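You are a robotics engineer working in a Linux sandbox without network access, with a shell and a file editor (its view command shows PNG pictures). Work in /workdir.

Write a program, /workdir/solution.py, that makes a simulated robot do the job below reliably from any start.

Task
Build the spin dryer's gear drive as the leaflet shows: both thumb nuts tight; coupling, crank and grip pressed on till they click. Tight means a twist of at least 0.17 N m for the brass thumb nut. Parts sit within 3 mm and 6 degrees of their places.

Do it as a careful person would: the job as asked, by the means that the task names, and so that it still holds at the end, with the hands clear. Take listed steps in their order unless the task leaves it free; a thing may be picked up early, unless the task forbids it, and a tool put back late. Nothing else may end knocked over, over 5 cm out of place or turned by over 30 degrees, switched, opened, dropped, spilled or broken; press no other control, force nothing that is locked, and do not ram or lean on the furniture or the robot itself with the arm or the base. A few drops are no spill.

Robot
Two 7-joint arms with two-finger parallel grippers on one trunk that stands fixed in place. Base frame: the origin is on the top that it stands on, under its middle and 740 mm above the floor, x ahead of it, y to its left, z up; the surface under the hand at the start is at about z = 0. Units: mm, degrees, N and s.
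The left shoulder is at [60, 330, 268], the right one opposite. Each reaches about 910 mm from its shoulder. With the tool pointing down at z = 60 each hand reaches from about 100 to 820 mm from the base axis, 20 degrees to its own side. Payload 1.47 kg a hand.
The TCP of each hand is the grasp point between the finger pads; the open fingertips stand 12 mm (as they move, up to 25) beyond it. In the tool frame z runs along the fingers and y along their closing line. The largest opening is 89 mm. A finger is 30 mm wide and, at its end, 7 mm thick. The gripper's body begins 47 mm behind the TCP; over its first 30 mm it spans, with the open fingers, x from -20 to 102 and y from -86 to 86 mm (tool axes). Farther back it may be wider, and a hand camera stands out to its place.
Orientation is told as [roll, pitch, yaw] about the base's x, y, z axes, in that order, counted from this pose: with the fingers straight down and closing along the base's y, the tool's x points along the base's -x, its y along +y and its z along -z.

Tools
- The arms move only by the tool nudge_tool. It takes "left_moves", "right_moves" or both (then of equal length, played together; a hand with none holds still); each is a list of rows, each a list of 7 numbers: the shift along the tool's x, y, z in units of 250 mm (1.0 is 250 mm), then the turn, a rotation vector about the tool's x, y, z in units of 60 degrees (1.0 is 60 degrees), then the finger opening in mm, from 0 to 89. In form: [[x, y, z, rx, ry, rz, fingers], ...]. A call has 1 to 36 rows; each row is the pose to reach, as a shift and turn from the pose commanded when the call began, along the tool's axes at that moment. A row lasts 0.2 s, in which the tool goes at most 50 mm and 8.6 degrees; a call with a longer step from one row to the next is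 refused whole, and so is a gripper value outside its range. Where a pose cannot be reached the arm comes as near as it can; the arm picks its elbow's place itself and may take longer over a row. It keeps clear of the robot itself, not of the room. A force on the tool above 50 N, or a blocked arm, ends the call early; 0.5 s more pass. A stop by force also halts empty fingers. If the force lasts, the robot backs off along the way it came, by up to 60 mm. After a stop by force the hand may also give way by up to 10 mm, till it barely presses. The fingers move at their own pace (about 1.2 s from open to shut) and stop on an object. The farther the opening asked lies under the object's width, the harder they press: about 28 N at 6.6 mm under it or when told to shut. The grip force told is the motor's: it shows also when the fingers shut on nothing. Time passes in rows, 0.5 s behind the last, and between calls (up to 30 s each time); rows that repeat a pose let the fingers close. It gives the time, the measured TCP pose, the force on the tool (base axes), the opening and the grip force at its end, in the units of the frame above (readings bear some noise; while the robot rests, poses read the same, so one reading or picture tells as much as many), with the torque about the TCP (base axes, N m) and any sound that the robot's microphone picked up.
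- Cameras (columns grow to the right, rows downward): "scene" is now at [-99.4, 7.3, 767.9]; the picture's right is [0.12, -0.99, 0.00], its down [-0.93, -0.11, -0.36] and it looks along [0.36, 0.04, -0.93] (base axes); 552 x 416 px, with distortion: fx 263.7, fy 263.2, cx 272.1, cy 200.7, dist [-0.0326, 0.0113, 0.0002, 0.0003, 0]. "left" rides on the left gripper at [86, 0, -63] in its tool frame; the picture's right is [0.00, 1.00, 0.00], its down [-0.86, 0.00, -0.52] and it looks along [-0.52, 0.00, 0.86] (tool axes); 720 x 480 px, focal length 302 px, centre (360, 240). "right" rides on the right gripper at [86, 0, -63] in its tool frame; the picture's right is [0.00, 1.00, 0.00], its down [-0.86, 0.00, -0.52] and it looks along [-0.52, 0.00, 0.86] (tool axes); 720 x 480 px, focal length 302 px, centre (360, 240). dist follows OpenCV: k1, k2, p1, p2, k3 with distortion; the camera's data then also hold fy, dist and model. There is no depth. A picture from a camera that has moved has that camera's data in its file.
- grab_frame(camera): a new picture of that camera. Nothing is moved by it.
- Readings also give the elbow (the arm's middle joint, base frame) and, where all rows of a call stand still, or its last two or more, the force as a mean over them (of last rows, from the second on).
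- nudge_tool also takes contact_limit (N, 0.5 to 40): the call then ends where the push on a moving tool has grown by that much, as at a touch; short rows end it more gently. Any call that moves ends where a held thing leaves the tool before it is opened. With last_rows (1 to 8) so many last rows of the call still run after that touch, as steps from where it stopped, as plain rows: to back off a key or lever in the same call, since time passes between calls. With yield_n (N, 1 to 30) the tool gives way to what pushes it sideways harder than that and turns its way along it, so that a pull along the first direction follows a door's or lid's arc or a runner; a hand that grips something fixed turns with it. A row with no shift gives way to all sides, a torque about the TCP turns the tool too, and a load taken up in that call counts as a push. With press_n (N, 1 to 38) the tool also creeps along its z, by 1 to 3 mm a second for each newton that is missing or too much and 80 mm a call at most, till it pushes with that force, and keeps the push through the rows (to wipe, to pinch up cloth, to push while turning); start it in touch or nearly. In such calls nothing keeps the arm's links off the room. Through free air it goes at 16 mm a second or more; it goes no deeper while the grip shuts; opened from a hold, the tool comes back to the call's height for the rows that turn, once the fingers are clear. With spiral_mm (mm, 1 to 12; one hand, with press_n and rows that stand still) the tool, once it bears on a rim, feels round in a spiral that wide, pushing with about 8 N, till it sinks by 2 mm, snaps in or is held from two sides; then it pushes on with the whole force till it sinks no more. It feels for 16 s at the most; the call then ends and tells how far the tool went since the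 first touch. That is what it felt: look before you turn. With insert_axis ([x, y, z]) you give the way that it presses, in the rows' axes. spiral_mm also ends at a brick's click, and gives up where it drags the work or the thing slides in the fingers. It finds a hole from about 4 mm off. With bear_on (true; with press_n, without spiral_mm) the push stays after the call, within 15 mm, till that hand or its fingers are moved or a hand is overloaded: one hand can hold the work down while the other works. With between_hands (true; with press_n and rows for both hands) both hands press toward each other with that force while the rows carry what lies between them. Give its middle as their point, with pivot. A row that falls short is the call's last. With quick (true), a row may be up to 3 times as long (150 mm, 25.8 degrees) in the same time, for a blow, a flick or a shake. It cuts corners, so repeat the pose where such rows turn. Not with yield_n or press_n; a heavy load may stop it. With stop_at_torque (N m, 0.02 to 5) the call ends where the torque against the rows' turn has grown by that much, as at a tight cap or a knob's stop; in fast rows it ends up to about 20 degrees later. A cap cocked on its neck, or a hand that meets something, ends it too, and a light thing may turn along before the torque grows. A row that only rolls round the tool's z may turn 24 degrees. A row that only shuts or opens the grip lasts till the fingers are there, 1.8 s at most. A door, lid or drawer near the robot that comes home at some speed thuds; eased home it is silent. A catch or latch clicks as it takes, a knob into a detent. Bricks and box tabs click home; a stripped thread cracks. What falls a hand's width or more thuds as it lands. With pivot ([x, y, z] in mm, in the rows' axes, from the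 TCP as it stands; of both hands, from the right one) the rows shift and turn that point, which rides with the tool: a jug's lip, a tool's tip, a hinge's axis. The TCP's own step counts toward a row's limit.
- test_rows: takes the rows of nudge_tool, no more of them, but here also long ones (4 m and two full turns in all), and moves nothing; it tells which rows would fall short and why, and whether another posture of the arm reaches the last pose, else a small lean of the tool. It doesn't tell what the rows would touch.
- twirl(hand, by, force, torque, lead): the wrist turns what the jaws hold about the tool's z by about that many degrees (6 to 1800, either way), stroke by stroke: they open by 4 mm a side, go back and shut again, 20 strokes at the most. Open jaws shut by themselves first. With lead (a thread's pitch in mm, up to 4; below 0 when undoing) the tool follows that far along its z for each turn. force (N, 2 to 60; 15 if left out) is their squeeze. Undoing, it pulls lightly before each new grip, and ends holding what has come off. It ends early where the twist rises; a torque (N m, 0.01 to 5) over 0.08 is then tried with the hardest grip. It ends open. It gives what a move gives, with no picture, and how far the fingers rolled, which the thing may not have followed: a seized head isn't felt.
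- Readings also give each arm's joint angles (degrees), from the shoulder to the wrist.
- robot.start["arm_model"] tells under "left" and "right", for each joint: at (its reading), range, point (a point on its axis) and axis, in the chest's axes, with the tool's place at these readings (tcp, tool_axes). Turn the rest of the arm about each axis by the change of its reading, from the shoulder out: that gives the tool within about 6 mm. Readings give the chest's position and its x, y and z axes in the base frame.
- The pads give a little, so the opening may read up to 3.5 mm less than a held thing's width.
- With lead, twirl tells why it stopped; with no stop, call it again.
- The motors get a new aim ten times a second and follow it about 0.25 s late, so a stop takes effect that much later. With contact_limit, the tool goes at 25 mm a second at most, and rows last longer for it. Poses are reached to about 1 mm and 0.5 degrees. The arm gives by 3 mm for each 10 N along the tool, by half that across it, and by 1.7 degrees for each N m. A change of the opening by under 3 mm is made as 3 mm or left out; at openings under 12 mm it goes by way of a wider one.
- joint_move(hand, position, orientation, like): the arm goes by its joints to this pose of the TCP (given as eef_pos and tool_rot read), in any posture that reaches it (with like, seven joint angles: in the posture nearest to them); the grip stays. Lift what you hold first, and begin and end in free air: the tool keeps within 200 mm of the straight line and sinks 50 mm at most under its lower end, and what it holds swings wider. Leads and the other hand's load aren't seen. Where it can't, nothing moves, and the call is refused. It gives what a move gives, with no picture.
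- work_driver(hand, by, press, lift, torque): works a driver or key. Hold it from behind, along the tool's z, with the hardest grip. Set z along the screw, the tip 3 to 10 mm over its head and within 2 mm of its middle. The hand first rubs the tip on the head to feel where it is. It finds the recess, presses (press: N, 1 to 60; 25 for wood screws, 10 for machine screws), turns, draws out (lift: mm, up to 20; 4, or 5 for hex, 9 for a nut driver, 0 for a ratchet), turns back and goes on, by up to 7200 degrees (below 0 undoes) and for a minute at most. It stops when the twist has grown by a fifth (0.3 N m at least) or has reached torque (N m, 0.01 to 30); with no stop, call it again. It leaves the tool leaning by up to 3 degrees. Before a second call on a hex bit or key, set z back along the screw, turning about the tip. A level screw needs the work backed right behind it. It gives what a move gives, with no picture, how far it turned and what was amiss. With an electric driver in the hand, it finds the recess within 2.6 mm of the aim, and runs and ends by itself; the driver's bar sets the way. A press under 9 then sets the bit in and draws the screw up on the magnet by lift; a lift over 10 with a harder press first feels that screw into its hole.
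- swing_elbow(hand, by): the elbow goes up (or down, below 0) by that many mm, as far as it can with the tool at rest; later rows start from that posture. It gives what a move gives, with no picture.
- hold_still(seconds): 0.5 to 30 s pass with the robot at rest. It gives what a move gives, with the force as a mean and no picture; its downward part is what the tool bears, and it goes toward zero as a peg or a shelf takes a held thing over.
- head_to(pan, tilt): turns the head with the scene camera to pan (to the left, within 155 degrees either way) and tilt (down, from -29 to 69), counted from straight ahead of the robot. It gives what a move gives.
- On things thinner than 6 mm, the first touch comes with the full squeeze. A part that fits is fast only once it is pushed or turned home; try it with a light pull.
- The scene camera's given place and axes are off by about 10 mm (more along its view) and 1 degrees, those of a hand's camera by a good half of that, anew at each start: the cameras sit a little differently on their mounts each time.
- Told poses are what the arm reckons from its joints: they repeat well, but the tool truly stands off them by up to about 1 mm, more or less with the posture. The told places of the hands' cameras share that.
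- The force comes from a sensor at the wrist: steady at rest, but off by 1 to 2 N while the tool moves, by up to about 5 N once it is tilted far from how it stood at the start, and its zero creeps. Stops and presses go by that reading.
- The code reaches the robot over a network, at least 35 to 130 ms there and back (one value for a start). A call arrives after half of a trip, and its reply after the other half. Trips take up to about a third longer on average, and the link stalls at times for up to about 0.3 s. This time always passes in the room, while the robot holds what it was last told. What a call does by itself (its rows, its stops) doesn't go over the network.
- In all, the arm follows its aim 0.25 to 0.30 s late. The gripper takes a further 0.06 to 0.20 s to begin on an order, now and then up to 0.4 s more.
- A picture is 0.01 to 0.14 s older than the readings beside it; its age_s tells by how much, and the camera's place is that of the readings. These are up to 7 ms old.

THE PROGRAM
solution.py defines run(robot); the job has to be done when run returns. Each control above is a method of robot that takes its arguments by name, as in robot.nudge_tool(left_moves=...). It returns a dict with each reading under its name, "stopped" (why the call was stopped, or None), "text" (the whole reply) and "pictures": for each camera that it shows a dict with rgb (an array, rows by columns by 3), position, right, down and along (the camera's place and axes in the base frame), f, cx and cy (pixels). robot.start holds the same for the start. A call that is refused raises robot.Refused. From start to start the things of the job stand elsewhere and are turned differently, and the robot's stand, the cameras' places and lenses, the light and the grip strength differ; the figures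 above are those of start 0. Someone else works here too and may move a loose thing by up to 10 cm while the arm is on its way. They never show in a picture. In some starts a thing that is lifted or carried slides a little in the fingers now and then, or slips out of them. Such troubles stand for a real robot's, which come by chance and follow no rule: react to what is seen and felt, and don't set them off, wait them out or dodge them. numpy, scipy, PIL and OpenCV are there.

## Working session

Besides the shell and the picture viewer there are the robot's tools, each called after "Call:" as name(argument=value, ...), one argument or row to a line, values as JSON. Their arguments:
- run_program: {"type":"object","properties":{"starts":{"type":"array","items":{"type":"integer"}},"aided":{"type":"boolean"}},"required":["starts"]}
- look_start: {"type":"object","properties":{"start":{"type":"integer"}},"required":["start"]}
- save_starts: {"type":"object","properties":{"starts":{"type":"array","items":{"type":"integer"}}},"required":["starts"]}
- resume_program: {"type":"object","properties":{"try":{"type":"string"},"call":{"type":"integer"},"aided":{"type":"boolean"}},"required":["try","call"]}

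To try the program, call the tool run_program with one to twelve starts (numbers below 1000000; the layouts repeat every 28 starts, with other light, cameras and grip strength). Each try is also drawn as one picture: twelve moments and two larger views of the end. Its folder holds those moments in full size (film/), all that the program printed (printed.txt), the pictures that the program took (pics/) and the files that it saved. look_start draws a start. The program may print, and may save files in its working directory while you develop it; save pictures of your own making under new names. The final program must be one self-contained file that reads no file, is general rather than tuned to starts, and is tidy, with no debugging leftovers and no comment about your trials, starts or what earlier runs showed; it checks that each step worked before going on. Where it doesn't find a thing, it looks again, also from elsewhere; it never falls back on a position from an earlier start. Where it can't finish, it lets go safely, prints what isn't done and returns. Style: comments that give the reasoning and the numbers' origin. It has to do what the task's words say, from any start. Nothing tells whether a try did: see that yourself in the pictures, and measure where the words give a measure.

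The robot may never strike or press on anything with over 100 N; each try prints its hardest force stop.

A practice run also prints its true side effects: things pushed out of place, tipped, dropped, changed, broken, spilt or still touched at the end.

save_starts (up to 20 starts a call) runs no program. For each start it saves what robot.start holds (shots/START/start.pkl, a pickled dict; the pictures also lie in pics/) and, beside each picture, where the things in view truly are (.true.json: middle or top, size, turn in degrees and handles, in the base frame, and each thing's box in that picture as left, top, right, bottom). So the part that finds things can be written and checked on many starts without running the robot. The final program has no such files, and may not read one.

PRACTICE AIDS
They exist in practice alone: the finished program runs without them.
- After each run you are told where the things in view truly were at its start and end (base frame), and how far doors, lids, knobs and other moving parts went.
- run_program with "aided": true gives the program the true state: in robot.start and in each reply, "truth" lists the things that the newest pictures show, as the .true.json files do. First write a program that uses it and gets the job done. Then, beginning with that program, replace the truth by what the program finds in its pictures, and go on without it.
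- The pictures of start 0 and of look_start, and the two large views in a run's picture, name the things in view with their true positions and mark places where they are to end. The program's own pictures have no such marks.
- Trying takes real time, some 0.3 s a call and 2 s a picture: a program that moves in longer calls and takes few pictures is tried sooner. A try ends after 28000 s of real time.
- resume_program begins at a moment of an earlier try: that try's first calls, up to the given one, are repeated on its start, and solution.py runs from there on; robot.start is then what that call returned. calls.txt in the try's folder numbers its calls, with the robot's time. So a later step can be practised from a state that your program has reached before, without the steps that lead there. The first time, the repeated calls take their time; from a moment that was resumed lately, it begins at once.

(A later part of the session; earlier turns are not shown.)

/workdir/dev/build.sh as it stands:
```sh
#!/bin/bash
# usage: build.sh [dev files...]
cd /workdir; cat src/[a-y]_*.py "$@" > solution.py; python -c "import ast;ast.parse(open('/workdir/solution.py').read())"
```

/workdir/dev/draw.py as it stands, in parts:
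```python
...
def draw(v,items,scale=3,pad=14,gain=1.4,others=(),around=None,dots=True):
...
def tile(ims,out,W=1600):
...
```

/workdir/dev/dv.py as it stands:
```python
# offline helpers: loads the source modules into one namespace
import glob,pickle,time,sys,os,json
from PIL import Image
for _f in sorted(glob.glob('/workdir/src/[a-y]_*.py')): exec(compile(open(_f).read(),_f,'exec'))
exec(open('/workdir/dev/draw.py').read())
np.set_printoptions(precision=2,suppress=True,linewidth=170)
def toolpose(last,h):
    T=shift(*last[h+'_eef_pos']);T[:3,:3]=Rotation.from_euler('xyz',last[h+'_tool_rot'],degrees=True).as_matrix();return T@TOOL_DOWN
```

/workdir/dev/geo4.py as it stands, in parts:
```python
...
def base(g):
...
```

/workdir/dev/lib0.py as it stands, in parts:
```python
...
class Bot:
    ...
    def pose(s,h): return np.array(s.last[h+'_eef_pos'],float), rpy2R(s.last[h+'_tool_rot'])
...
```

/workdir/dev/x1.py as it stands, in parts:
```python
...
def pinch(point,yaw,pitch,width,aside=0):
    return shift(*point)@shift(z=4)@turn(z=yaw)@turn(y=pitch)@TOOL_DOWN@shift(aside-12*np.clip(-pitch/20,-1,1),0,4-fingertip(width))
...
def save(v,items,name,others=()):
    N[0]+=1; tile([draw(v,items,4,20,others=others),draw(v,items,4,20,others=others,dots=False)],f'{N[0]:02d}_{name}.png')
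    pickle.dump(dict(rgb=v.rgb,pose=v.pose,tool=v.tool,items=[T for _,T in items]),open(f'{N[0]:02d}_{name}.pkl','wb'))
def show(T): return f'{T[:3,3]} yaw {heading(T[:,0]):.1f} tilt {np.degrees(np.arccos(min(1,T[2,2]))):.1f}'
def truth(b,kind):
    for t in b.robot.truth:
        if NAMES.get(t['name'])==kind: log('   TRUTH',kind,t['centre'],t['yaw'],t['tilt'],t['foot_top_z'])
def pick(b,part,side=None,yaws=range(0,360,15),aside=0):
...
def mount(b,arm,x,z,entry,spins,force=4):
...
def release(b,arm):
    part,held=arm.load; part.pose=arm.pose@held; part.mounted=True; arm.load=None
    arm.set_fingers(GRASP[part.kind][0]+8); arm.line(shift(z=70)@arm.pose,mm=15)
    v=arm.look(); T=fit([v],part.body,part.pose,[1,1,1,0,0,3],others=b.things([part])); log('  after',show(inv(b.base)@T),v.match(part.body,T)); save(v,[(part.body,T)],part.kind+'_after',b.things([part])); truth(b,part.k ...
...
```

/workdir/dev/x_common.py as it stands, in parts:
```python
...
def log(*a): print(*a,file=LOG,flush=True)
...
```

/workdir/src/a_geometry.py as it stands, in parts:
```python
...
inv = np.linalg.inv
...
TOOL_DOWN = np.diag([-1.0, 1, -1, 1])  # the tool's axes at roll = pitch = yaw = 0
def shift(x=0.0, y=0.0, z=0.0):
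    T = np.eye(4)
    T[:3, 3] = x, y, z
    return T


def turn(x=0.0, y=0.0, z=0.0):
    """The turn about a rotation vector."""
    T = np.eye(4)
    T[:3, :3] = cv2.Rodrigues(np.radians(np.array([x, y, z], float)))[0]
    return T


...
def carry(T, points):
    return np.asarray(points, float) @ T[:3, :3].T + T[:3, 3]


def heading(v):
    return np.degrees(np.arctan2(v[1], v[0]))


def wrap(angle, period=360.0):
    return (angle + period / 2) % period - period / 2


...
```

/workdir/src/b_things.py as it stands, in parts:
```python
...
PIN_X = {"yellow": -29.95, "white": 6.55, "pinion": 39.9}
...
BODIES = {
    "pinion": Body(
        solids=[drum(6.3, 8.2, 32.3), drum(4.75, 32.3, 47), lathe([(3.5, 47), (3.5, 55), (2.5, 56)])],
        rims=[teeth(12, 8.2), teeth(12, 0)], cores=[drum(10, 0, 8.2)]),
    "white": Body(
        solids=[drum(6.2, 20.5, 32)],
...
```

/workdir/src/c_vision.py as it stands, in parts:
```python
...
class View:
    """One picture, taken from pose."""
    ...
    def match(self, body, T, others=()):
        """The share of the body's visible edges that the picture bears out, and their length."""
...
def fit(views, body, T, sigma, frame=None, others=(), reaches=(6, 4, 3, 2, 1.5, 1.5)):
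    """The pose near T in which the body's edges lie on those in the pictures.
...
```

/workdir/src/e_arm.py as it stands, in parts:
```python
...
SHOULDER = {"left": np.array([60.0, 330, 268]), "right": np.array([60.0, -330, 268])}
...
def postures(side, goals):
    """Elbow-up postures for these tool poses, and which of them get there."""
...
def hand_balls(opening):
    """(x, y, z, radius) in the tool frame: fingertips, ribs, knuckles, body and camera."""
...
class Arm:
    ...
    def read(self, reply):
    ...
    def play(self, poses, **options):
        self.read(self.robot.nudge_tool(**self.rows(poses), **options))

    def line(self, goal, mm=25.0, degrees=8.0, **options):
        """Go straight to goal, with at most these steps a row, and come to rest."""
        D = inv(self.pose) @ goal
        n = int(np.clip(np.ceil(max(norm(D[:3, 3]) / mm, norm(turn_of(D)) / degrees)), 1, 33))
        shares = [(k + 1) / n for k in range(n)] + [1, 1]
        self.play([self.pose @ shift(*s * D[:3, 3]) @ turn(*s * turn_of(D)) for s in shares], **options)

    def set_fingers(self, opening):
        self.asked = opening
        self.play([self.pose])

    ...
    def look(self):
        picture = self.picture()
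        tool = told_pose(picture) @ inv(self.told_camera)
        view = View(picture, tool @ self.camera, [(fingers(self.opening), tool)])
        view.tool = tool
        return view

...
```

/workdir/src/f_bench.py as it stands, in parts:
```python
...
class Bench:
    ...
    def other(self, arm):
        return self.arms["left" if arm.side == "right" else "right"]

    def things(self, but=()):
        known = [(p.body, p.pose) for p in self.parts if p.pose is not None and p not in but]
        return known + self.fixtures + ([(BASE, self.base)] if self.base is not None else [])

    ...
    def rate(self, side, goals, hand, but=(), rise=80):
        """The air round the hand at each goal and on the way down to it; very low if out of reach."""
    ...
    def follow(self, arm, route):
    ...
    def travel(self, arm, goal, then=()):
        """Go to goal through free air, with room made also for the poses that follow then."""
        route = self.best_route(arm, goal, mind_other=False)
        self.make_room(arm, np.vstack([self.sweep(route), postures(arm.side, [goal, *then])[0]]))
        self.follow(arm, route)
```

```bash
cd /workdir/runs/$(ls -t /workdir/runs | head -1); pwd; sed -n '/^#137/,$p' log.txt | grep -v -E "grab_|489.0" | cut -c1-300 | sed 's/STOP the twist at the wrist rose to the torque asked for//'
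```

```text
/workdir/runs/014_start6
#137 twirl hand=left by=720 lead=1.0 torque=0.05 | t458 271.3 24.7 77.2 / 0.2 0.5 56.5 F 0.1 -0.4 -0.2 Tz 0.0 w 35.6 0.1   fingers rolled: 367.0 | strokes: 6 | stopped: the twist at the wrist rose to the torque asked for
   TRUTH nut [271.0, 25.0, 59.0] 44.0 0 [52.0, 65.0]
#139 nudge l10[0 0 0 0 0 -60 36] | t478 271.5 24.9 77 / 0.6 0.1 116.5 F 0.4 -0.2 -0.4 Tz 0.01 w 35.6 0.1   
#140 nudge l1[0 0 0 0 0 0 0] | t479 271.9 24.8 77.4 / 0.6 0.1 116.5 F 1.9 0 0.6 Tz 0.03 w 23.6 28.3   
#141 nudge l8[0 0 0 0 0 15 0] | t481 271.8 24.7 77.4 / 0.6 0.1 101.5 F 0.4 -0.2 0 Tz -0.02 w 23.6 27.7   
   TRUTH nut [271.0, 25.0, 59.0] 29.0 0 [52.0, 65.0]
#143 nudge l8[0 0 0 0 0 15 0] | t484 271.6 24.8 77.3 / 0.5 0.4 86.5 F -0.2 -0.1 0.2 Tz 0.0 w 23.6 28.0   
   TRUTH nut [271.0, 25.0, 59.0] 14.0 0 [52.0, 65.0]
#145 nudge l8[0 0 0 0 0 15 0] | t486 271.5 24.7 77.3 / 0.5 0.4 71.5 F 0.1 0.2 -0.1 Tz 0.01 w 23.6 27.7   
   TRUTH nut [271.0, 25.0, 59.0] -1.0 0 [52.0, 65.0]
#147 nudge l8[0 0 0 0 0 15 0] | t489 271.3 24.9 77.3 / 0.2 0.6 56.5 F -0.2 -0.2 0 Tz 0.0 w 23.6 27.4   
   TRUTH nut [271.0, 25.0, 59.0] -16.0 0 [52.0, 65.0]
#149 nudge l8[0 0 0 0 0 15 0] | t491 271.2 24.9 77.3 / 0.2 0.5 41.4 F 0.3 -0.2 -0.5 Tz 0.03 w 23.6 27.8   
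   TRUTH nut [271.0, 25.0, 59.0] -31.0 0 [52.0, 65.0]
#151 nudge l8[0 0 0 0 0 15 0] | t494 271.1 25 77.3 / 0 0.6 26.3 F 0.1 -0.1 0.2 Tz 0.01 w 23.6 28.2   
   TRUTH nut [271.0, 25.0, 59.0] -46.0 0 [52.0, 65.0]
#153 nudge l8[0 0 0 0 0 15 0] | t496 271.1 25.1 77.3 / 0 0.5 11.5 F 0.3 0.1 0 Tz 0.04 w 23.6 28.1   
   TRUTH nut [271.0, 25.0, 59.0] -61.0 0 [52.0, 65.0]
#155 nudge l8[0 0 0 0 0 15 0] | t499 271 25.3 77.3 / -0.2 0.4 -3.7 F -0.1 -0.4 0.1 Tz 0.01 w 23.6 28.4   
   TRUTH nut [271.0, 25.0, 59.0] -76.0 0 [52.0, 65.0]
#157 nudge l8[0 0 0 0 0 15 0] | t501 271 25.4 77.3 / -0.2 0.3 -18.5 F 0 2.4 1 Tz 0.04 w 23.6 27.2   
   TRUTH nut [271.0, 25.0, 59.0] -91.0 0 [52.0, 65.0]
#159 nudge l8[0 0 0 0 0 15 0] | t503 271.2 25.3 77.4 / -0.4 0.3 -33.6 F 0 3.4 0.8 Tz 0.14 w 23.6 28.4   
   TRUTH nut [271.0, 25.0, 58.0] -106.0 0 [52.0, 65.0]
#161 nudge l8[0 0 0 0 0 15 0] | t506 271.3 25.3 77.4 / -0.4 0.2 -48.2 F 0.1 3.3 0.6 Tz 0.28 w 24.0 28.0   
   TRUTH nut [271.0, 25.0, 58.0] -117.0 0 [52.0, 65.0]
#163 nudge l8[0 0 0 0 0 15 0] | t510 271.8 24.7 77.2 / -0.3 -0.2 -63.3 F 0.1 -0.3 -0.3 Tz 0.26 w 24.8 27.8   
   TRUTH nut [271.0, 25.0, 58.0] -121.0 0 [52.0, 65.0]
#165 twirl hand=left by=360 lead=1.0 torque=0.2 | t530 272.2 24 77.3 / 0.5 0 115.7 F 0.2 -0.4 -0.2 Tz 0.01 w 37.6 0.0   fingers rolled: 0.0 | strokes: 2 | stopped: the twist at the wrist rose to the torque asked for
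   TRUTH nut [271.0, 25.0, 58.0] -121.0 0 [52.0, 65.0]
#167 twirl hand=left by=360 lead=1.0 torque=0.3 | t544 271.7 23.7 77.2 / 0.2 0 90.9 F -0.1 0 -0.2 Tz 0.02 w 36.8 0.0   fingers rolled: 21.0 | strokes: 2 | stopped: the twist at the wrist rose to the torque asked for
   TRUTH nut [271.0, 25.0, 58.0] -122.0 0 [52.0, 65.0]
#169 twirl hand=left by=360 lead=1.0 torque=0.45 | t583 271.7 24.5 77.4 / 0.5 -0.2 92.1 F 0 -0.3 -0.1 Tz 0.01 w 36.4 0.0   fingers rolled: 360.0 | strokes: 4
   TRUTH nut [271.0, 25.0, 59.0] -133.0 0 [52.0, 65.0]
#171 twirl hand=left by=360 lead=1.0 torque=0.7 | t611 271.5 25.1 77.3 / 0 -0.5 100.6 F 0.2 -0.4 -0.1 Tz 0.02 w 36.8 0.0  STOP it turns too hard, or the strokes slip, at about 0.38 N m fingers rolled: 132.0 | strokes: 4 | stopped: it turns too hard, or the strokes slip, at about 0.38 N m
   TRUTH nut [271.0, 25.0, 59.0] -135.0 0 [52.0, 65.0]
#173 twirl hand=left by=360 lead=1.0 torque=1.0 | t639 271.5 24.5 77.1 / -0.1 -0.2 93.1 F -0.3 -0.4 -0.1 Tz 0.01 w 37.6 0.1  STOP it turns too hard, or the strokes slip, at about 0.54 N m fingers rolled: 148.0 | strokes: 4 | stopped: it turns too hard, or the strokes slip, at about 0.54 N m
   TRUTH nut [271.0, 25.0, 59.0] -143.0 0 [52.0, 65.0]
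```

```bash
cd /workdir; echo "014_start6 174" > dev/resume.txt; cat >> dev/x1.py <<'E'
    p.pose=b.base@shift(-88,0,52); p.mounted=True; arm.load=None; arm.line(shift(z=80)@arm.pose)
    P['yellow'].pose[2,3]=21; P['pinion'].pose[2,3]=12; P['spacer'].pose=shift(163,87,0)
    log('T',time.time())
    tip=carry(b.base,[PIN_X['pinion'],0,68])
    for yaw,pitch in((180,31),(90,0),(0,0)):
        R=turn(z=yaw)@turn(y=pitch)@TOOL_DOWN; c=R@arm.camera
        g=shift(*(tip-c[:3,2]*135-c[:3,3]))@R
        try: b.travel(arm,g)
        except Trouble as x: log(x); continue
        v=arm.look(); save(v,[(BODIES['pinion'],P['pinion'].pose)],'tip'); truth(b,'pinion')
    arm=pick(b,P['coupling'],side='left',yaws=[165,180,195])
    R=turn(x=-90)@turn(z=180)@TOOL_DOWN
    b.travel(arm,shift(330,40,330)@R); v=arm.look()
    at=arm.pose@arm.load[1]; o=b.other(arm); o.set_fingers(89)
    R=turn(x=59)@turn(z=90)@TOOL_DOWN; c=R@o.camera; g=shift(*(at[:3,3]-c[:3,2]*150-c[:3,3]))@R
    b.follow(o,[o.joints,postures('right',g)[0][0]]); v=o.look(); save(v,[(BODIES['coupling'],at)],'under'); truth(b,'coupling')
    log('T',time.time())
E
dev/build.sh dev/x_common.py dev/x_room0.py dev/x1.py
```

```text
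(no output)
```

Call:
resume_program(
  try="014_start6",
  call=174,
  aided=true,
)

```text
start 6: the program ran to its end; ended at 700 s after 29 calls; force stops 0; side effects: wg coupling is still touched; picture: runs/015_start6/film.png
truly, at the start (base frame, mm): red pinion middle [395.0, -112.0, 28.0], turned 104.0 degrees; white double gear middle [28.0, -88.0, 16.0], turned 80.0 degrees; black spacer middle [77.0, 112.0, 7.0], turned 45.0 degrees; yellow crank gear middle [274.0, 232.0, 31.0], turned 157.0 degrees; silver bridge plate middle [352.0, -272.0, 18.0], turned -98.0 degrees; brass thumb nut middle [236.0, -315.0, 7.0], turned 0.0 degrees; brass thumb nut middle [489.0, -273.0, 7.0], turned 137.0 degrees; green coupling middle [206.0, -76.0, 8.0], turned -167.0 degrees; grey crank middle [386.0, -3.0, 11.0], turned -166.0 degrees; black crank grip middle [142.0, -230.0, 11.0], turned -10.0 degrees; gear drive leaflet middle [561.0, 28.0, 133.0], turned -71.0 degrees; bridge rest middle [352.0, -274.0, 7.0], turned -98.0 degrees; yellow spares bin middle [483.0, -601.0, 35.0], turned -82.0 degrees; yellow spares bin middle [692.0, -530.0, 35.0], turned -76.0 degrees
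truly, at the end (base frame, mm): red pinion middle [301.0, -99.0, 40.0], turned 117.0 degrees; white double gear middle [293.0, -67.0, 28.0], turned 155.0 degrees; black spacer middle [163.0, 87.0, 7.0], turned 45.0 degrees; yellow crank gear middle [285.0, -32.0, 52.0], turned 25.0 degrees; silver bridge plate middle [291.0, -61.0, 49.0], turned -77.0 degrees; brass thumb nut middle [271.0, 25.0, 59.0], turned -143.0 degrees; brass thumb nut middle [489.0, -273.0, 7.0], turned 137.0 degrees; green coupling middle [330.0, 19.0, 330.0], turned -180.0 degrees; grey crank middle [386.0, -3.0, 11.0], turned -166.0 degrees; black crank grip middle [142.0, -230.0, 11.0], turned -10.0 degrees; gear drive leaflet middle [561.0, 28.0, 133.0], turned -71.0 degrees; bridge rest middle [353.0, -274.0, 7.0], turned -98.0 degrees
```

```bash
cd /workdir/runs/$(ls -t /workdir/runs | head -1); pwd; sed -n '/^#175/,$p' log.txt | grep -v -E "grab_|489.0" | cut -c1-200 | tail -32; ls 3*.png
```

```text
/workdir/runs/015_start6
T 1798983344.3028939
#176 joint hand=left | t659 271.3 24.9 169.8 / -0.1 -0.2 93.1 F -0.4 -0.3 0 Tz 0.01 w 0.0 22.7 q 54 -14 2 142 0 52 -32  
#177 joint hand=left | t663 261.7 -102.9 170 / 0.2 31 179.9 F -0.1 -0.1 -0.4 Tz 0.02 w 0.0 22.7 q 64 2 11 130 -42 49 104  
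#178 joint hand=left | t664 262.1 -103 98.3 / 0.1 31 -179.7 F 0 -0.4 -0.3 Tz 0.04 w 0.0 22.2 q 73 10 2 131 -50 41 114  
   TRUTH pinion [301.0, -99.0, 40.0] 117.0 0 [12.0, 68.0]
#180 joint hand=left | t665 261.9 -102.8 170 / 0.1 31.1 -179.6 F -0.2 -0.2 0.3 Tz 0.01 w 0.0 22.7 q 72 2 4 129 -42 49 105  
#181 joint hand=left | t668 297.4 -81.8 170 / 0.1 -0.2 89.9 F -0.1 -0.3 -0.5 Tz 0.02 w 0.0 22.1 q 57 5 3 121 0 54 -30  
#182 joint hand=left | t670 296.7 -82.2 114.2 / 0 -0.1 89.9 F 0 -0.4 -0.7 Tz 0.02 w 0.0 22.9 q 57 10 3 125 -1 45 -29  
   TRUTH pinion [301.0, -99.0, 40.0] 117.0 0 [12.0, 68.0]
#184 joint hand=left | t672 318.1 -95.7 113.7 / 0 0 0.1 F 0 -0.3 -0.2 Tz 0.01 w 0.0 23.5 q 58 14 1 120 0 46 -121  
   TRUTH pinion [301.0, -99.0, 40.0] 117.0 0 [12.0, 68.0]
PICK coupling (np.float64(14.288229219571647), 'left', 180)
#186 nudge l1[0 0 0 0 0 0 37.7] | t674 318.1 -95.7 113.7 / 0 0 0 F 0 -0.2 -0.1 Tz 0.01 w 38.0 0.0   
#187 joint hand=left | t676 318.3 -95.6 170.5 / -0.1 -0.1 0 F -0.6 -0.4 0 Tz 0.02 w 38.0 0.1 q 58 9 1 116 0 55 -121  
#188 joint hand=left | t680 205.9 -76.1 169.6 / 0 -0.1 -179.9 F -0.1 -0.4 -0.5 Tz 0.01 w 38.0 0.0 q 63 -3 7 130 1 53 70  
#189 joint hand=left | t681 205.8 -76.3 108.2 / -0.1 -0.2 -179.8 F -0.2 0 -0.4 Tz 0.02 w 38.0 0.0 q 63 3 7 135 0 42 71  
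  seen [206.03 -76.54   0.  ] yaw -166.8 tilt 0.0 (0.665904071336619, 222)
   TRUTH coupling [206.0, -76.0, 8.0] -167.0 0 [0.0, 16.0]
#191 nudge l8[0.5 0.4 79.7 -0.1 0.2 0.2 37.7] contact_limit=10 | t686 206.4 -75.8 28.6 / 0 0.4 179.6 F -0.1 0.1 -0.2 Tz 0.02 w 38.0 0.0   
  seen [205.74 -76.58   0.  ] yaw -166.6 tilt 0.0 (0.5270314910078965, 348)
   TRUTH coupling [206.0, -76.0, 8.0] -167.0 0 [0.0, 16.0]
#193 nudge l4[-0.7 0.8 0.1 0 -0.4 -0.4 37.7] | t687 205.4 -77 28.6 / 0 -0.1 -179.9 F 0.1 -0.3 -0.8 Tz 0.02 w 38.0 0.0   
#194 nudge l1[0 0 0 0 0 0 0] | t689 205.5 -77 28.6 / 0 -0.1 -179.9 F 0.2 -0.2 -0.6 Tz 0.01 w 22.0 28.1   
  shut [205.83 -77.1    0.  ] yaw -166.7 tilt 0.0 (0.45766207733060976, 290) held [ 0.41  0.04 28.87]
#196 nudge l6[-0.2 0 -100 0 0 0 0] | t691 205.8 -77.1 128.9 / 0 -0.1 -179.9 F 0.2 -0.7 0 Tz 0.02 w 22.0 27.6   
#197 joint hand=left | t693 220.1 6.5 175.7 / 30.6 -31.2 173.6 F 0 0 -0.3 Tz 0.02 w 22.0 27.9 q 39 -13 1 146 49 64 14  
#198 joint hand=left | t695 330.1 40.4 330.1 / 90.2 -0.1 -179.8 F 0 0.1 -0.3 Tz 0.0 w 22.0 28.1 q 12 -28 -1 160 98 81 -42  
#200 nudge r1[0 0 0 0 0 0 89] | t697 175.2 -529.1 360.1 / 0 0.1 120 F -0.2 0.2 0.3 Tz 0.0 w 88.8 0.1   
#201 joint hand=right | t698 374 -310.5 351.2 / -26.1 -18.4 117.7 F 1.1 -1.1 -0.4 Tz 0.08 w 88.8 0.1 q -18 -42 -1 139 31 78 43  
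#202 joint hand=right | t700 338.4 -41.7 370.4 / 0.2 -59.1 90 F 2.5 -2.1 -0.5 Tz 0.28 w 88.8 0.1 q 22 -36 0 144 64 63 84  
   TRUTH coupling [330.0, 19.0, 330.0] -180.0 90 [317.0, 343.0]
T 1798983405.7819033
30_nut.png
31_tip.png
32_tip.png
33_tip.png
34_coupling.png
35_coupling.png
36_coupling_shut.png
37_under.png
```

```bash
cd /workdir; cat > dev/t4.py <<'E'
exec(open('/workdir/dev/dv.py').read())
def load(f):
    d=pickle.load(open(f,'rb')); v=View(dict(rgb=d['rgb'],f=302.2,cx=360,cy=240),d['pose']); v.tool=d['tool']; v.items=d['items']; return v
if __name__=='__main__':
  r='runs/015_start6/'; ims=[]
  for f in('31_tip','32_tip','33_tip'):
    v=load(r+f+'.pkl'); ims.append(draw(v,[],8,30,around=[301,-99,63],dots=False))
  v=load(r+'37_under.pkl'); ims.append(draw(v,[],8,36,gain=1.8,around=v.items[0][:3,3],dots=False))
  v=load(r+'35_coupling.pkl'); ims.append(draw(v,[],8,36,gain=1.8,around=v.items[0][:3,3]+[0,0,8],dots=False))
  tile(ims,'dev/v.png',1500)
E
python dev/t4.py
```

```text
(no output)
```

View /workdir/dev/v.png

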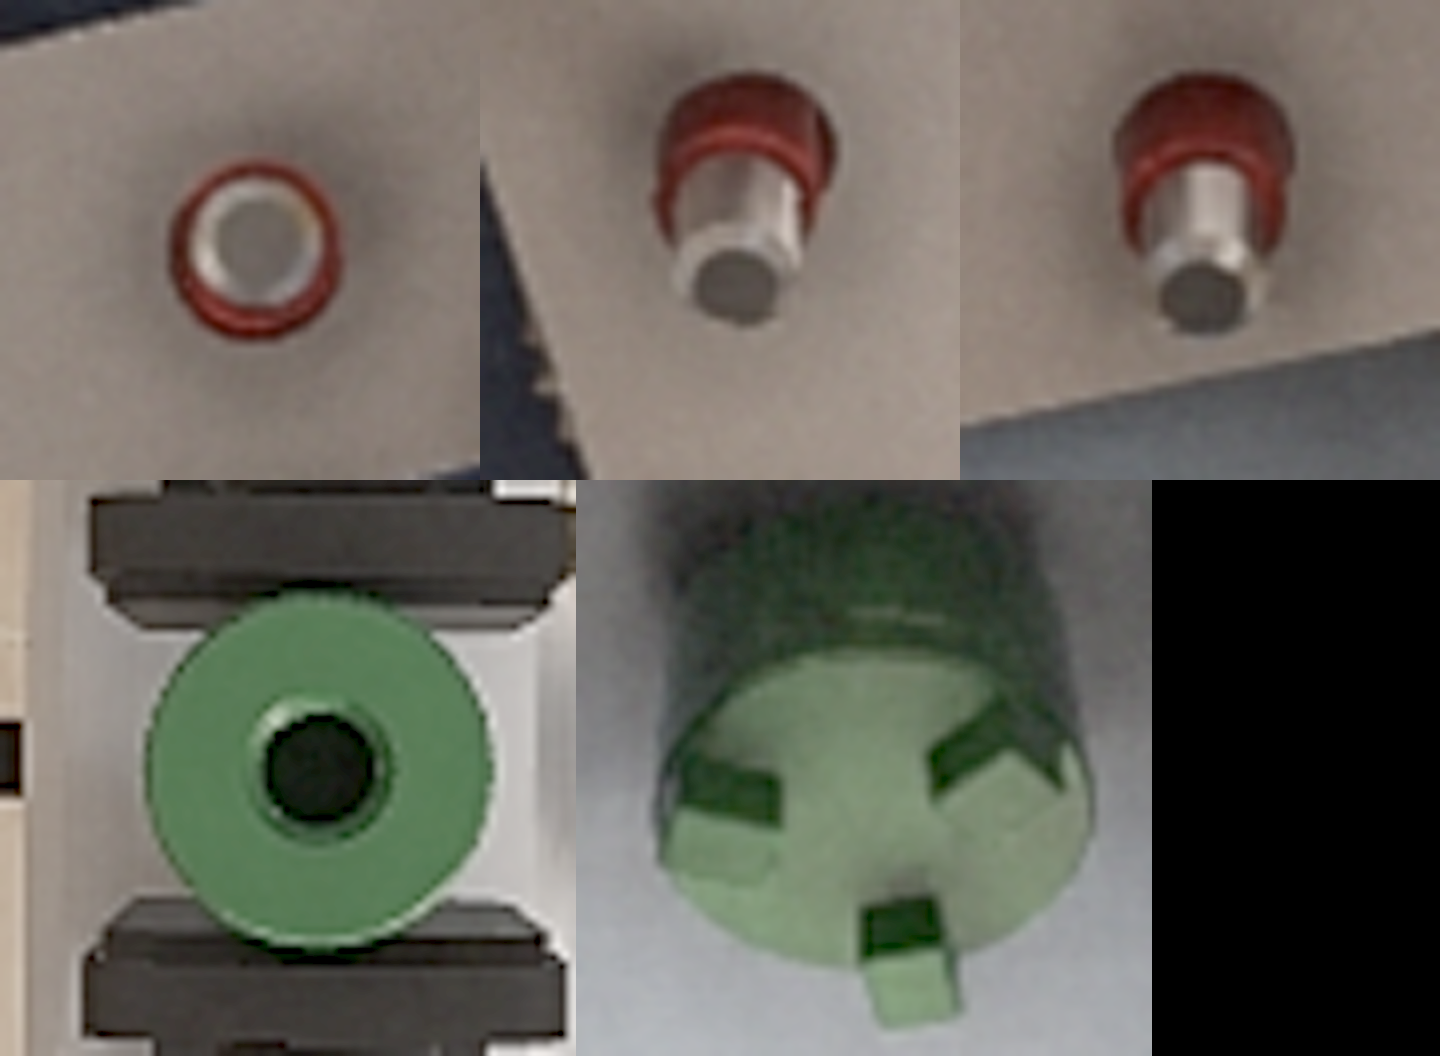

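```bash
cd /workdir; python - <<'E'
s=open('/workdir/dev/x1.py').read()
a=s.index("    log('T',time.time())\n    tip=")
s=s[:a]+"""    b.base=shift(291.6,-60.5)@turn(z=-76.6); P['bridge'].pose=b.base@shift(0,0,44.8); P['yellow'].pose=b.base@shift(PIN_X['yellow'],0,21)@turn(z=25+76.6); P['pinion'].pose=b.base@shift(PIN_X['pinion'],0,12)
    def press(arm,g):
        for n in (15,25,35):
            arm.play([arm.pose]*10,press_n=n); log('  pressed',n,arm.pose[2,3]-g[2,3]); v=arm.look(); truth(b,arm.load[0].kind)
            if 'click' in arm.text: break
    arm=pick(b,P['coupling']); g=mount(b,arm,PIN_X['pinion'],59,68,list(range(0,360,15))); press(arm,g); release(b,arm)
    def upend(part,at,w,spot,extra):
        d=heading(part.pose[:,2]); pt=carry(part.pose,at); pt[2]=1.5; best=(-1e9,)
        for side in SHOULDER:
            G=pinch(pt,d,57,w); r0=b.rate(side,[G],hand_balls(w+16),[part])[0]; held=inv(G)@part.pose
            goals=[shift(*spot,0)@turn(z=a)@inv(held) for a in range(0,360,20)]
            r=b.rate(side,goals,hand_balls(w+16),[part]); log(side,r0,r.round())
            if min(r0,r.max())>best[0]: best=(min(r0,r.max()),side,r.argmax()*20)
        arm=b.arms[best[1]]; arm.set_fingers(w+16)
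        G=lambda:pinch([*carry(part.pose,at)[:2],1.5],heading(part.pose[:,2]),57,w)
        b.travel(arm,shift(z=80)@G(),[G()])
        for up in (80,0):
            if up==0: arm.line(G(),mm=15,contact_limit=10)
            v=arm.look(); T=fit([v],part.body,part.pose,[2,2,0,0,0,3],others=b.things([part])); log('  seen',show(T),v.match(part.body,T)); part.pose=T; truth(b,part.kind); save(v,[(part.body,T)],part.kind)
        arm.line(G(),mm=1); arm.set_fingers(0)
        v=arm.look(); T=fit([v],part.body,part.pose,[1,1,0,0,0,3]); save(v,[(part.body,T)],part.kind+'_shut'); truth(b,part.kind)
        held=inv(v.tool)@T; arm.load=(part,held); part.pose=None; arm.line(shift(z=100)@arm.pose)
        T=shift(*spot,0)@turn(z=best[2]); g=T@inv(held)
        b.travel(arm,shift(z=80)@g,[g]); arm.line(shift(z=8)@g); v=arm.look(); save(v,[(part.body,v.tool@held)],part.kind+'_over'); truth(b,part.kind)
        arm.line(shift(z=-3)@g,mm=2,contact_limit=3); log('  above table',arm.pose[2,3]-g[2,3]); arm.load=None; arm.set_fingers(w+16); arm.line(shift(z=70)@arm.pose,mm=15)
        v=arm.look(); part.pose=fit([v],part.body,T,[2,2,0,0,0,3]); save(v,[(part.body,part.pose)],part.kind+'_set'); truth(b,part.kind)
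    c=P['crank']; upend(c,[61,0,26],7.9,(330,220),0)
    y=heading(c.pose[:,0]); arm=pick(b,c,yaws=[y,y+180])
    hexa=heading((inv(b.base)@P['yellow'].pose)[:,0]); s0=180+wrap(hexa-180,60)
    g=mount(b,arm,PIN_X['yellow'],73,83,[s0]); press(arm,g); release(b,arm)
    upend(P['grip'],[0,0,20],21.6,(330,220),0)
    arm=pick(b,P['grip']); pin=carry(inv(b.base)@c.pose,[61,0,0]); log(pin)
    b.base=b.base@shift(0,pin[1],0); g=mount(b,arm,pin[0],pin[2]+12.5,pin[2]+37.5,list(range(0,360,15))); press(arm,g); release(b,arm)
"""
s=s.replace("arm.load=None; arm.line(shift(z=80)@arm.pose)","arm.load=None; arm.asked=37; arm.line(shift(z=80)@arm.pose)")
open('/workdir/dev/x1.py','w').write(s)
E
dev/build.sh dev/x_common.py dev/x_room0.py dev/x1.py
```

```text
(no output)
```

Call:
resume_program(
  try="014_start6",
  call=174,
  aided=true,
)

```text
start 6: the program crashed; ended at 813 s after 85 calls; force stops 0; side effects: none; picture: runs/016_start6/film.png
truly, at the start (base frame, mm): red pinion middle [395.0, -112.0, 28.0], turned 104.0 degrees; white double gear middle [28.0, -88.0, 16.0], turned 80.0 degrees; black spacer middle [77.0, 112.0, 7.0], turned 45.0 degrees; yellow crank gear middle [274.0, 232.0, 31.0], turned 157.0 degrees; silver bridge plate middle [352.0, -272.0, 18.0], turned -98.0 degrees; brass thumb nut middle [236.0, -315.0, 7.0], turned 0.0 degrees; brass thumb nut middle [489.0, -273.0, 7.0], turned 137.0 degrees; green coupling middle [206.0, -76.0, 8.0], turned -167.0 degrees; grey crank middle [386.0, -3.0, 11.0], turned -166.0 degrees; black crank grip middle [142.0, -230.0, 11.0], turned -10.0 degrees; gear drive leaflet middle [561.0, 28.0, 133.0], turned -71.0 degrees; bridge rest middle [352.0, -274.0, 7.0], turned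 -98.0 degrees; yellow spares bin middle [483.0, -601.0, 35.0], turned -82.0 degrees; yellow spares bin middle [692.0, -530.0, 35.0], turned -76.0 degrees
truly, at the end (base frame, mm): red pinion middle [301.0, -99.0, 40.0], turned 114.0 degrees; white double gear middle [293.0, -67.0, 28.0], turned 158.0 degrees; black spacer middle [163.0, 87.0, 7.0], turned 45.0 degrees; yellow crank gear middle [285.0, -31.0, 52.0], turned 24.0 degrees; silver bridge plate middle [291.0, -61.0, 49.0], turned -77.0 degrees; brass thumb nut middle [271.0, 25.0, 58.0], turned -143.0 degrees; brass thumb nut middle [489.0, -273.0, 7.0], turned 137.0 degrees; green coupling middle [301.0, -99.0, 67.0], turned -2.0 degrees; grey crank middle [288.0, 1.0, 90.0], turned -96.0 degrees; black crank grip middle [142.0, -230.0, 11.0], turned -10.0 degrees; bridge rest middle [353.0, -274.0, 7.0], turned -98.0 degrees; yellow spares bin middle [483.0, -601.0, 35.0], turned -82.0 degrees
Traceback (most recent call last):
  File "solution.py", line 821, in run
    upend(P['grip'],[0,0,20],21.6,(330,220),0)
    ~~~~~^^^^^^^^^^^^^^^^^^^^^^^^^^^^^^^^^^^^^
  File "solution.py", line 806, in upend
    b.travel(arm,shift(z=80)@G(),[G()])
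    ~~~~~~~~^^^^^^^^^^^^^^^^^^^^^^^^^^^
  File "solution.py", line 630, in travel
    self.follow(arm, route)
    ~~~~~~~~~~~^^^^^^^^^^^^
  File "solution.py", line 624, in follow
    raise Trouble(f"the {arm.side} arm did not get there: {arm.stopped}")
<run_path>.Trouble: the left arm did not get there: None
```

```bash
cd /workdir/runs/$(ls -t /workdir/runs | head -1); pwd; sed -n '/MOUNT coupling/,$p' log.txt | grep -E "press|above|TRUTH|contact_limit=[34]|right |left |after|sound|lick|REFUS" | grep -v joint | cut -c1-260; ls [345]*.png | tr '\n' ' '
```

```text
/workdir/runs/016_start6
#187 grab_ camera=left 
   TRUTH coupling [301.0, -100.0, 88.0] -2.0 0 [80.0, 96.0]
#189 nudge l9[0.5 0.3 14 0.1 0.2 0.2 0] contact_limit=4 | t683 300.7 -99.6 94.8 / -0.2 -0.5 179.4 F 0.1 -0.3 -0.6 Tz 0.02 w 22.0 28.6  STOP row 5 (left hand): touch 
  above seat 7.057347061186846 side [ 0.3  -0.16]
#190 nudge l3[0 0 0 0 0 0 0] press_n=8 spiral_mm=2 | t701 299.9 -100.1 92.2 / -0.2 -0.2 178.2 F 0.8 0.4 6.9 Tz 0.02 w 22.0 27.9   the left tool went since the first touch: [-0.8, 0.1, -1.6]
  above seat 4.4573470611868515 side [-0.5  -0.66]
#191 nudge l10[0 0 0 0 0 0 0] press_n=15 | t703 300.8 -100.1 91.6 / 0 0.1 179.2 F -0.1 1.9 15.2 Tz 0.01 w 22.0 28.0   
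  pressed 15 3.857347061186843
#192 grab_ camera=left 
   TRUTH coupling [301.0, -100.0, 71.0] -2.0 3 [63.0, 80.0]
#193 nudge l10[0 0 0 0 0 0 0] press_n=25 | t706 300.9 -100.2 84.8 / 0.2 0.1 179.3 F -2.2 6.7 24.2 Tz 0.02 w 21.6 27.9   heard: snap
  pressed 25 -2.942652938813154
#194 grab_ camera=left 
   TRUTH coupling [302.0, -100.0, 67.0] -1.0 1 [58.0, 75.0]
#195 nudge l10[0 0 0 0 0 0 0] press_n=35 | t709 301.9 -100.1 77.1 / 0.1 0.1 179.3 F -3.2 11.1 33.7 Tz -0.02 w 21.6 27.4   
  pressed 35 -10.642652938813157
#196 grab_ camera=left 
   TRUTH coupling [302.0, -100.0, 67.0] -1.0 1 [58.0, 75.0]
#199 grab_ camera=left 
  after [40.74  1.18 48.88] yaw 74.5 tilt 0.6 (0.24830140582770732, 244)
   TRUTH coupling [301.0, -99.0, 67.0] -1.0 0 [59.0, 75.0]
left -2.709392547607422 [ -10.  -30.  -40.  -47.  -33.   24.   26.   24.   18.   11. -999. -999. -999. -999.   14.   20.   19.    3.]
right -2.7094154357910156 [ -10.  -30.  -40.  -47.  -33. -999. -999. -999. -999. -999.    3.   -0.    2.   26.   26.   26.   19.    3.]
#205 grab_ camera=left 
   TRUTH crank [386.0, -3.0, 11.0] -166.0 90 [-4.0, 26.0]
#207 grab_ camera=left 
   TRUTH crank [386.0, -3.0, 11.0] -166.0 90 [-4.0, 26.0]
#210 grab_ camera=left 
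   TRUTH crank [386.0, -3.0, 11.0] -166.0 90 [-4.0, 26.0]
#216 grab_ camera=left 
   TRUTH crank [315.0, 246.0, 28.0] -59.0 1 [8.0, 47.0]
#217 nudge l8[6.8 0.2 8.7 0.2 -0.1 0.2 0] contact_limit=3 | t743 315.8 281.9 37.6 / 0.8 -33 -153.5 F -0.1 -0.2 0.2 Tz -0.02 w 8.0 27.7  STOP row 7 (left hand): touch 
  above table -0.16010894023289524
#220 grab_ camera=left 
   TRUTH crank [316.0, 246.0, 19.0] -60.0 0 [0.0, 38.0]
#228 grab_ camera=right 
   TRUTH crank [316.0, 246.0, 19.0] -60.0 0 [0.0, 38.0]
#230 grab_ camera=right 
   TRUTH crank [316.0, 246.0, 19.0] -60.0 0 [0.0, 38.0]
#233 grab_ camera=right 
#238 grab_ camera=right 
   TRUTH crank [287.0, -3.0, 115.0] -96.0 0 [95.0, 134.0]
#240 nudge r10[0.3 0.2 15.3 -0.2 -0.4 0 0] contact_limit=4 | t781 285 -29.3 101.2 / -0.2 -0.2 -96.1 F -0.3 0.1 1.1 Tz -0.01 w 24.8 28.0  STOP row 9 (right hand): touch 
  above seat -0.3865717682524661 side [0.53 0.65]
#241 nudge r10[0 0 0 0 0 0 0] press_n=15 | t784 284.9 -27.9 99.6 / -0.2 -0.2 -96.1 F -5.1 -4 16.2 Tz -0.02 w 24.8 28.0   heard: snap
  pressed 15 -1.9865717682524746
#242 grab_ camera=right 
   TRUTH crank [289.0, 1.0, 90.0] -96.0 2 [69.0, 110.0]
#243 nudge r10[0 0 0 0 0 0 0] press_n=25 | t787 285 -26.9 95.4 / -0.2 0.1 -96 F -7.3 -4.8 23.1 Tz -0.02 w 24.8 27.9   
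  pressed 25 -6.186571768252463
#244 grab_ camera=right 
   TRUTH crank [289.0, 1.0, 89.0] -96.0 3 [69.0, 110.0]
#245 nudge r10[0 0 0 0 0 0 0] press_n=35 | t790 285.2 -24.9 77.7 / 0.1 0.3 -96 F -11.3 -4 34.9 Tz -0.09 w 24.4 27.3   
  pressed 35 -23.886571768252466
#246 grab_ camera=right 
   TRUTH crank [289.0, 1.0, 90.0] -96.0 2 [69.0, 110.0]
#249 grab_ camera=right 
  after [-36.46   3.49  48.91] yaw 162.4 tilt 0.4 (0.2386965006623824, 534)
   TRUTH crank [288.0, 1.0, 90.0] -96.0 2 [70.0, 111.0]
left 10.929811314936392 [  17.   22.    7.  -28.  -41.  -29.    3.   15.   21.   16.   11. -999. -999. -999. -999.   12.   17.   22.]
right -999.0 [  17.   23.    7.  -28.  -41.  -29. -999. -999. -999. -999. -999.    8.    9.   12.   23.   23.   23.   13.]
#259 nudge l9[-28.5 -26.2 21 0.5 6.2 0.1 37.6] | t813 124.8 -162 254.7 / 6 33.5 -9.8 F 0.5 -0.4 -0.5 Tz 0.0 w 37.6 0.1   left hand out of reach, approached as far as the arm can: row 4 (row 4: the arm would meet the other arm; short by 7.0 mm and 1.0 degrees)
30_nut.png 31_coupling.png 32_coupling.png 33_coupling_shut.png 34_coupling_hover.png 35_coupling_after.png 36_crank.png 37_crank.png 38_crank_shut.png 39_crank_over.png 40_crank_set.png 41_crank.png 42_crank.png 43_crank_shut.png 44_crank_hover.png 45_crank_after.png 
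```

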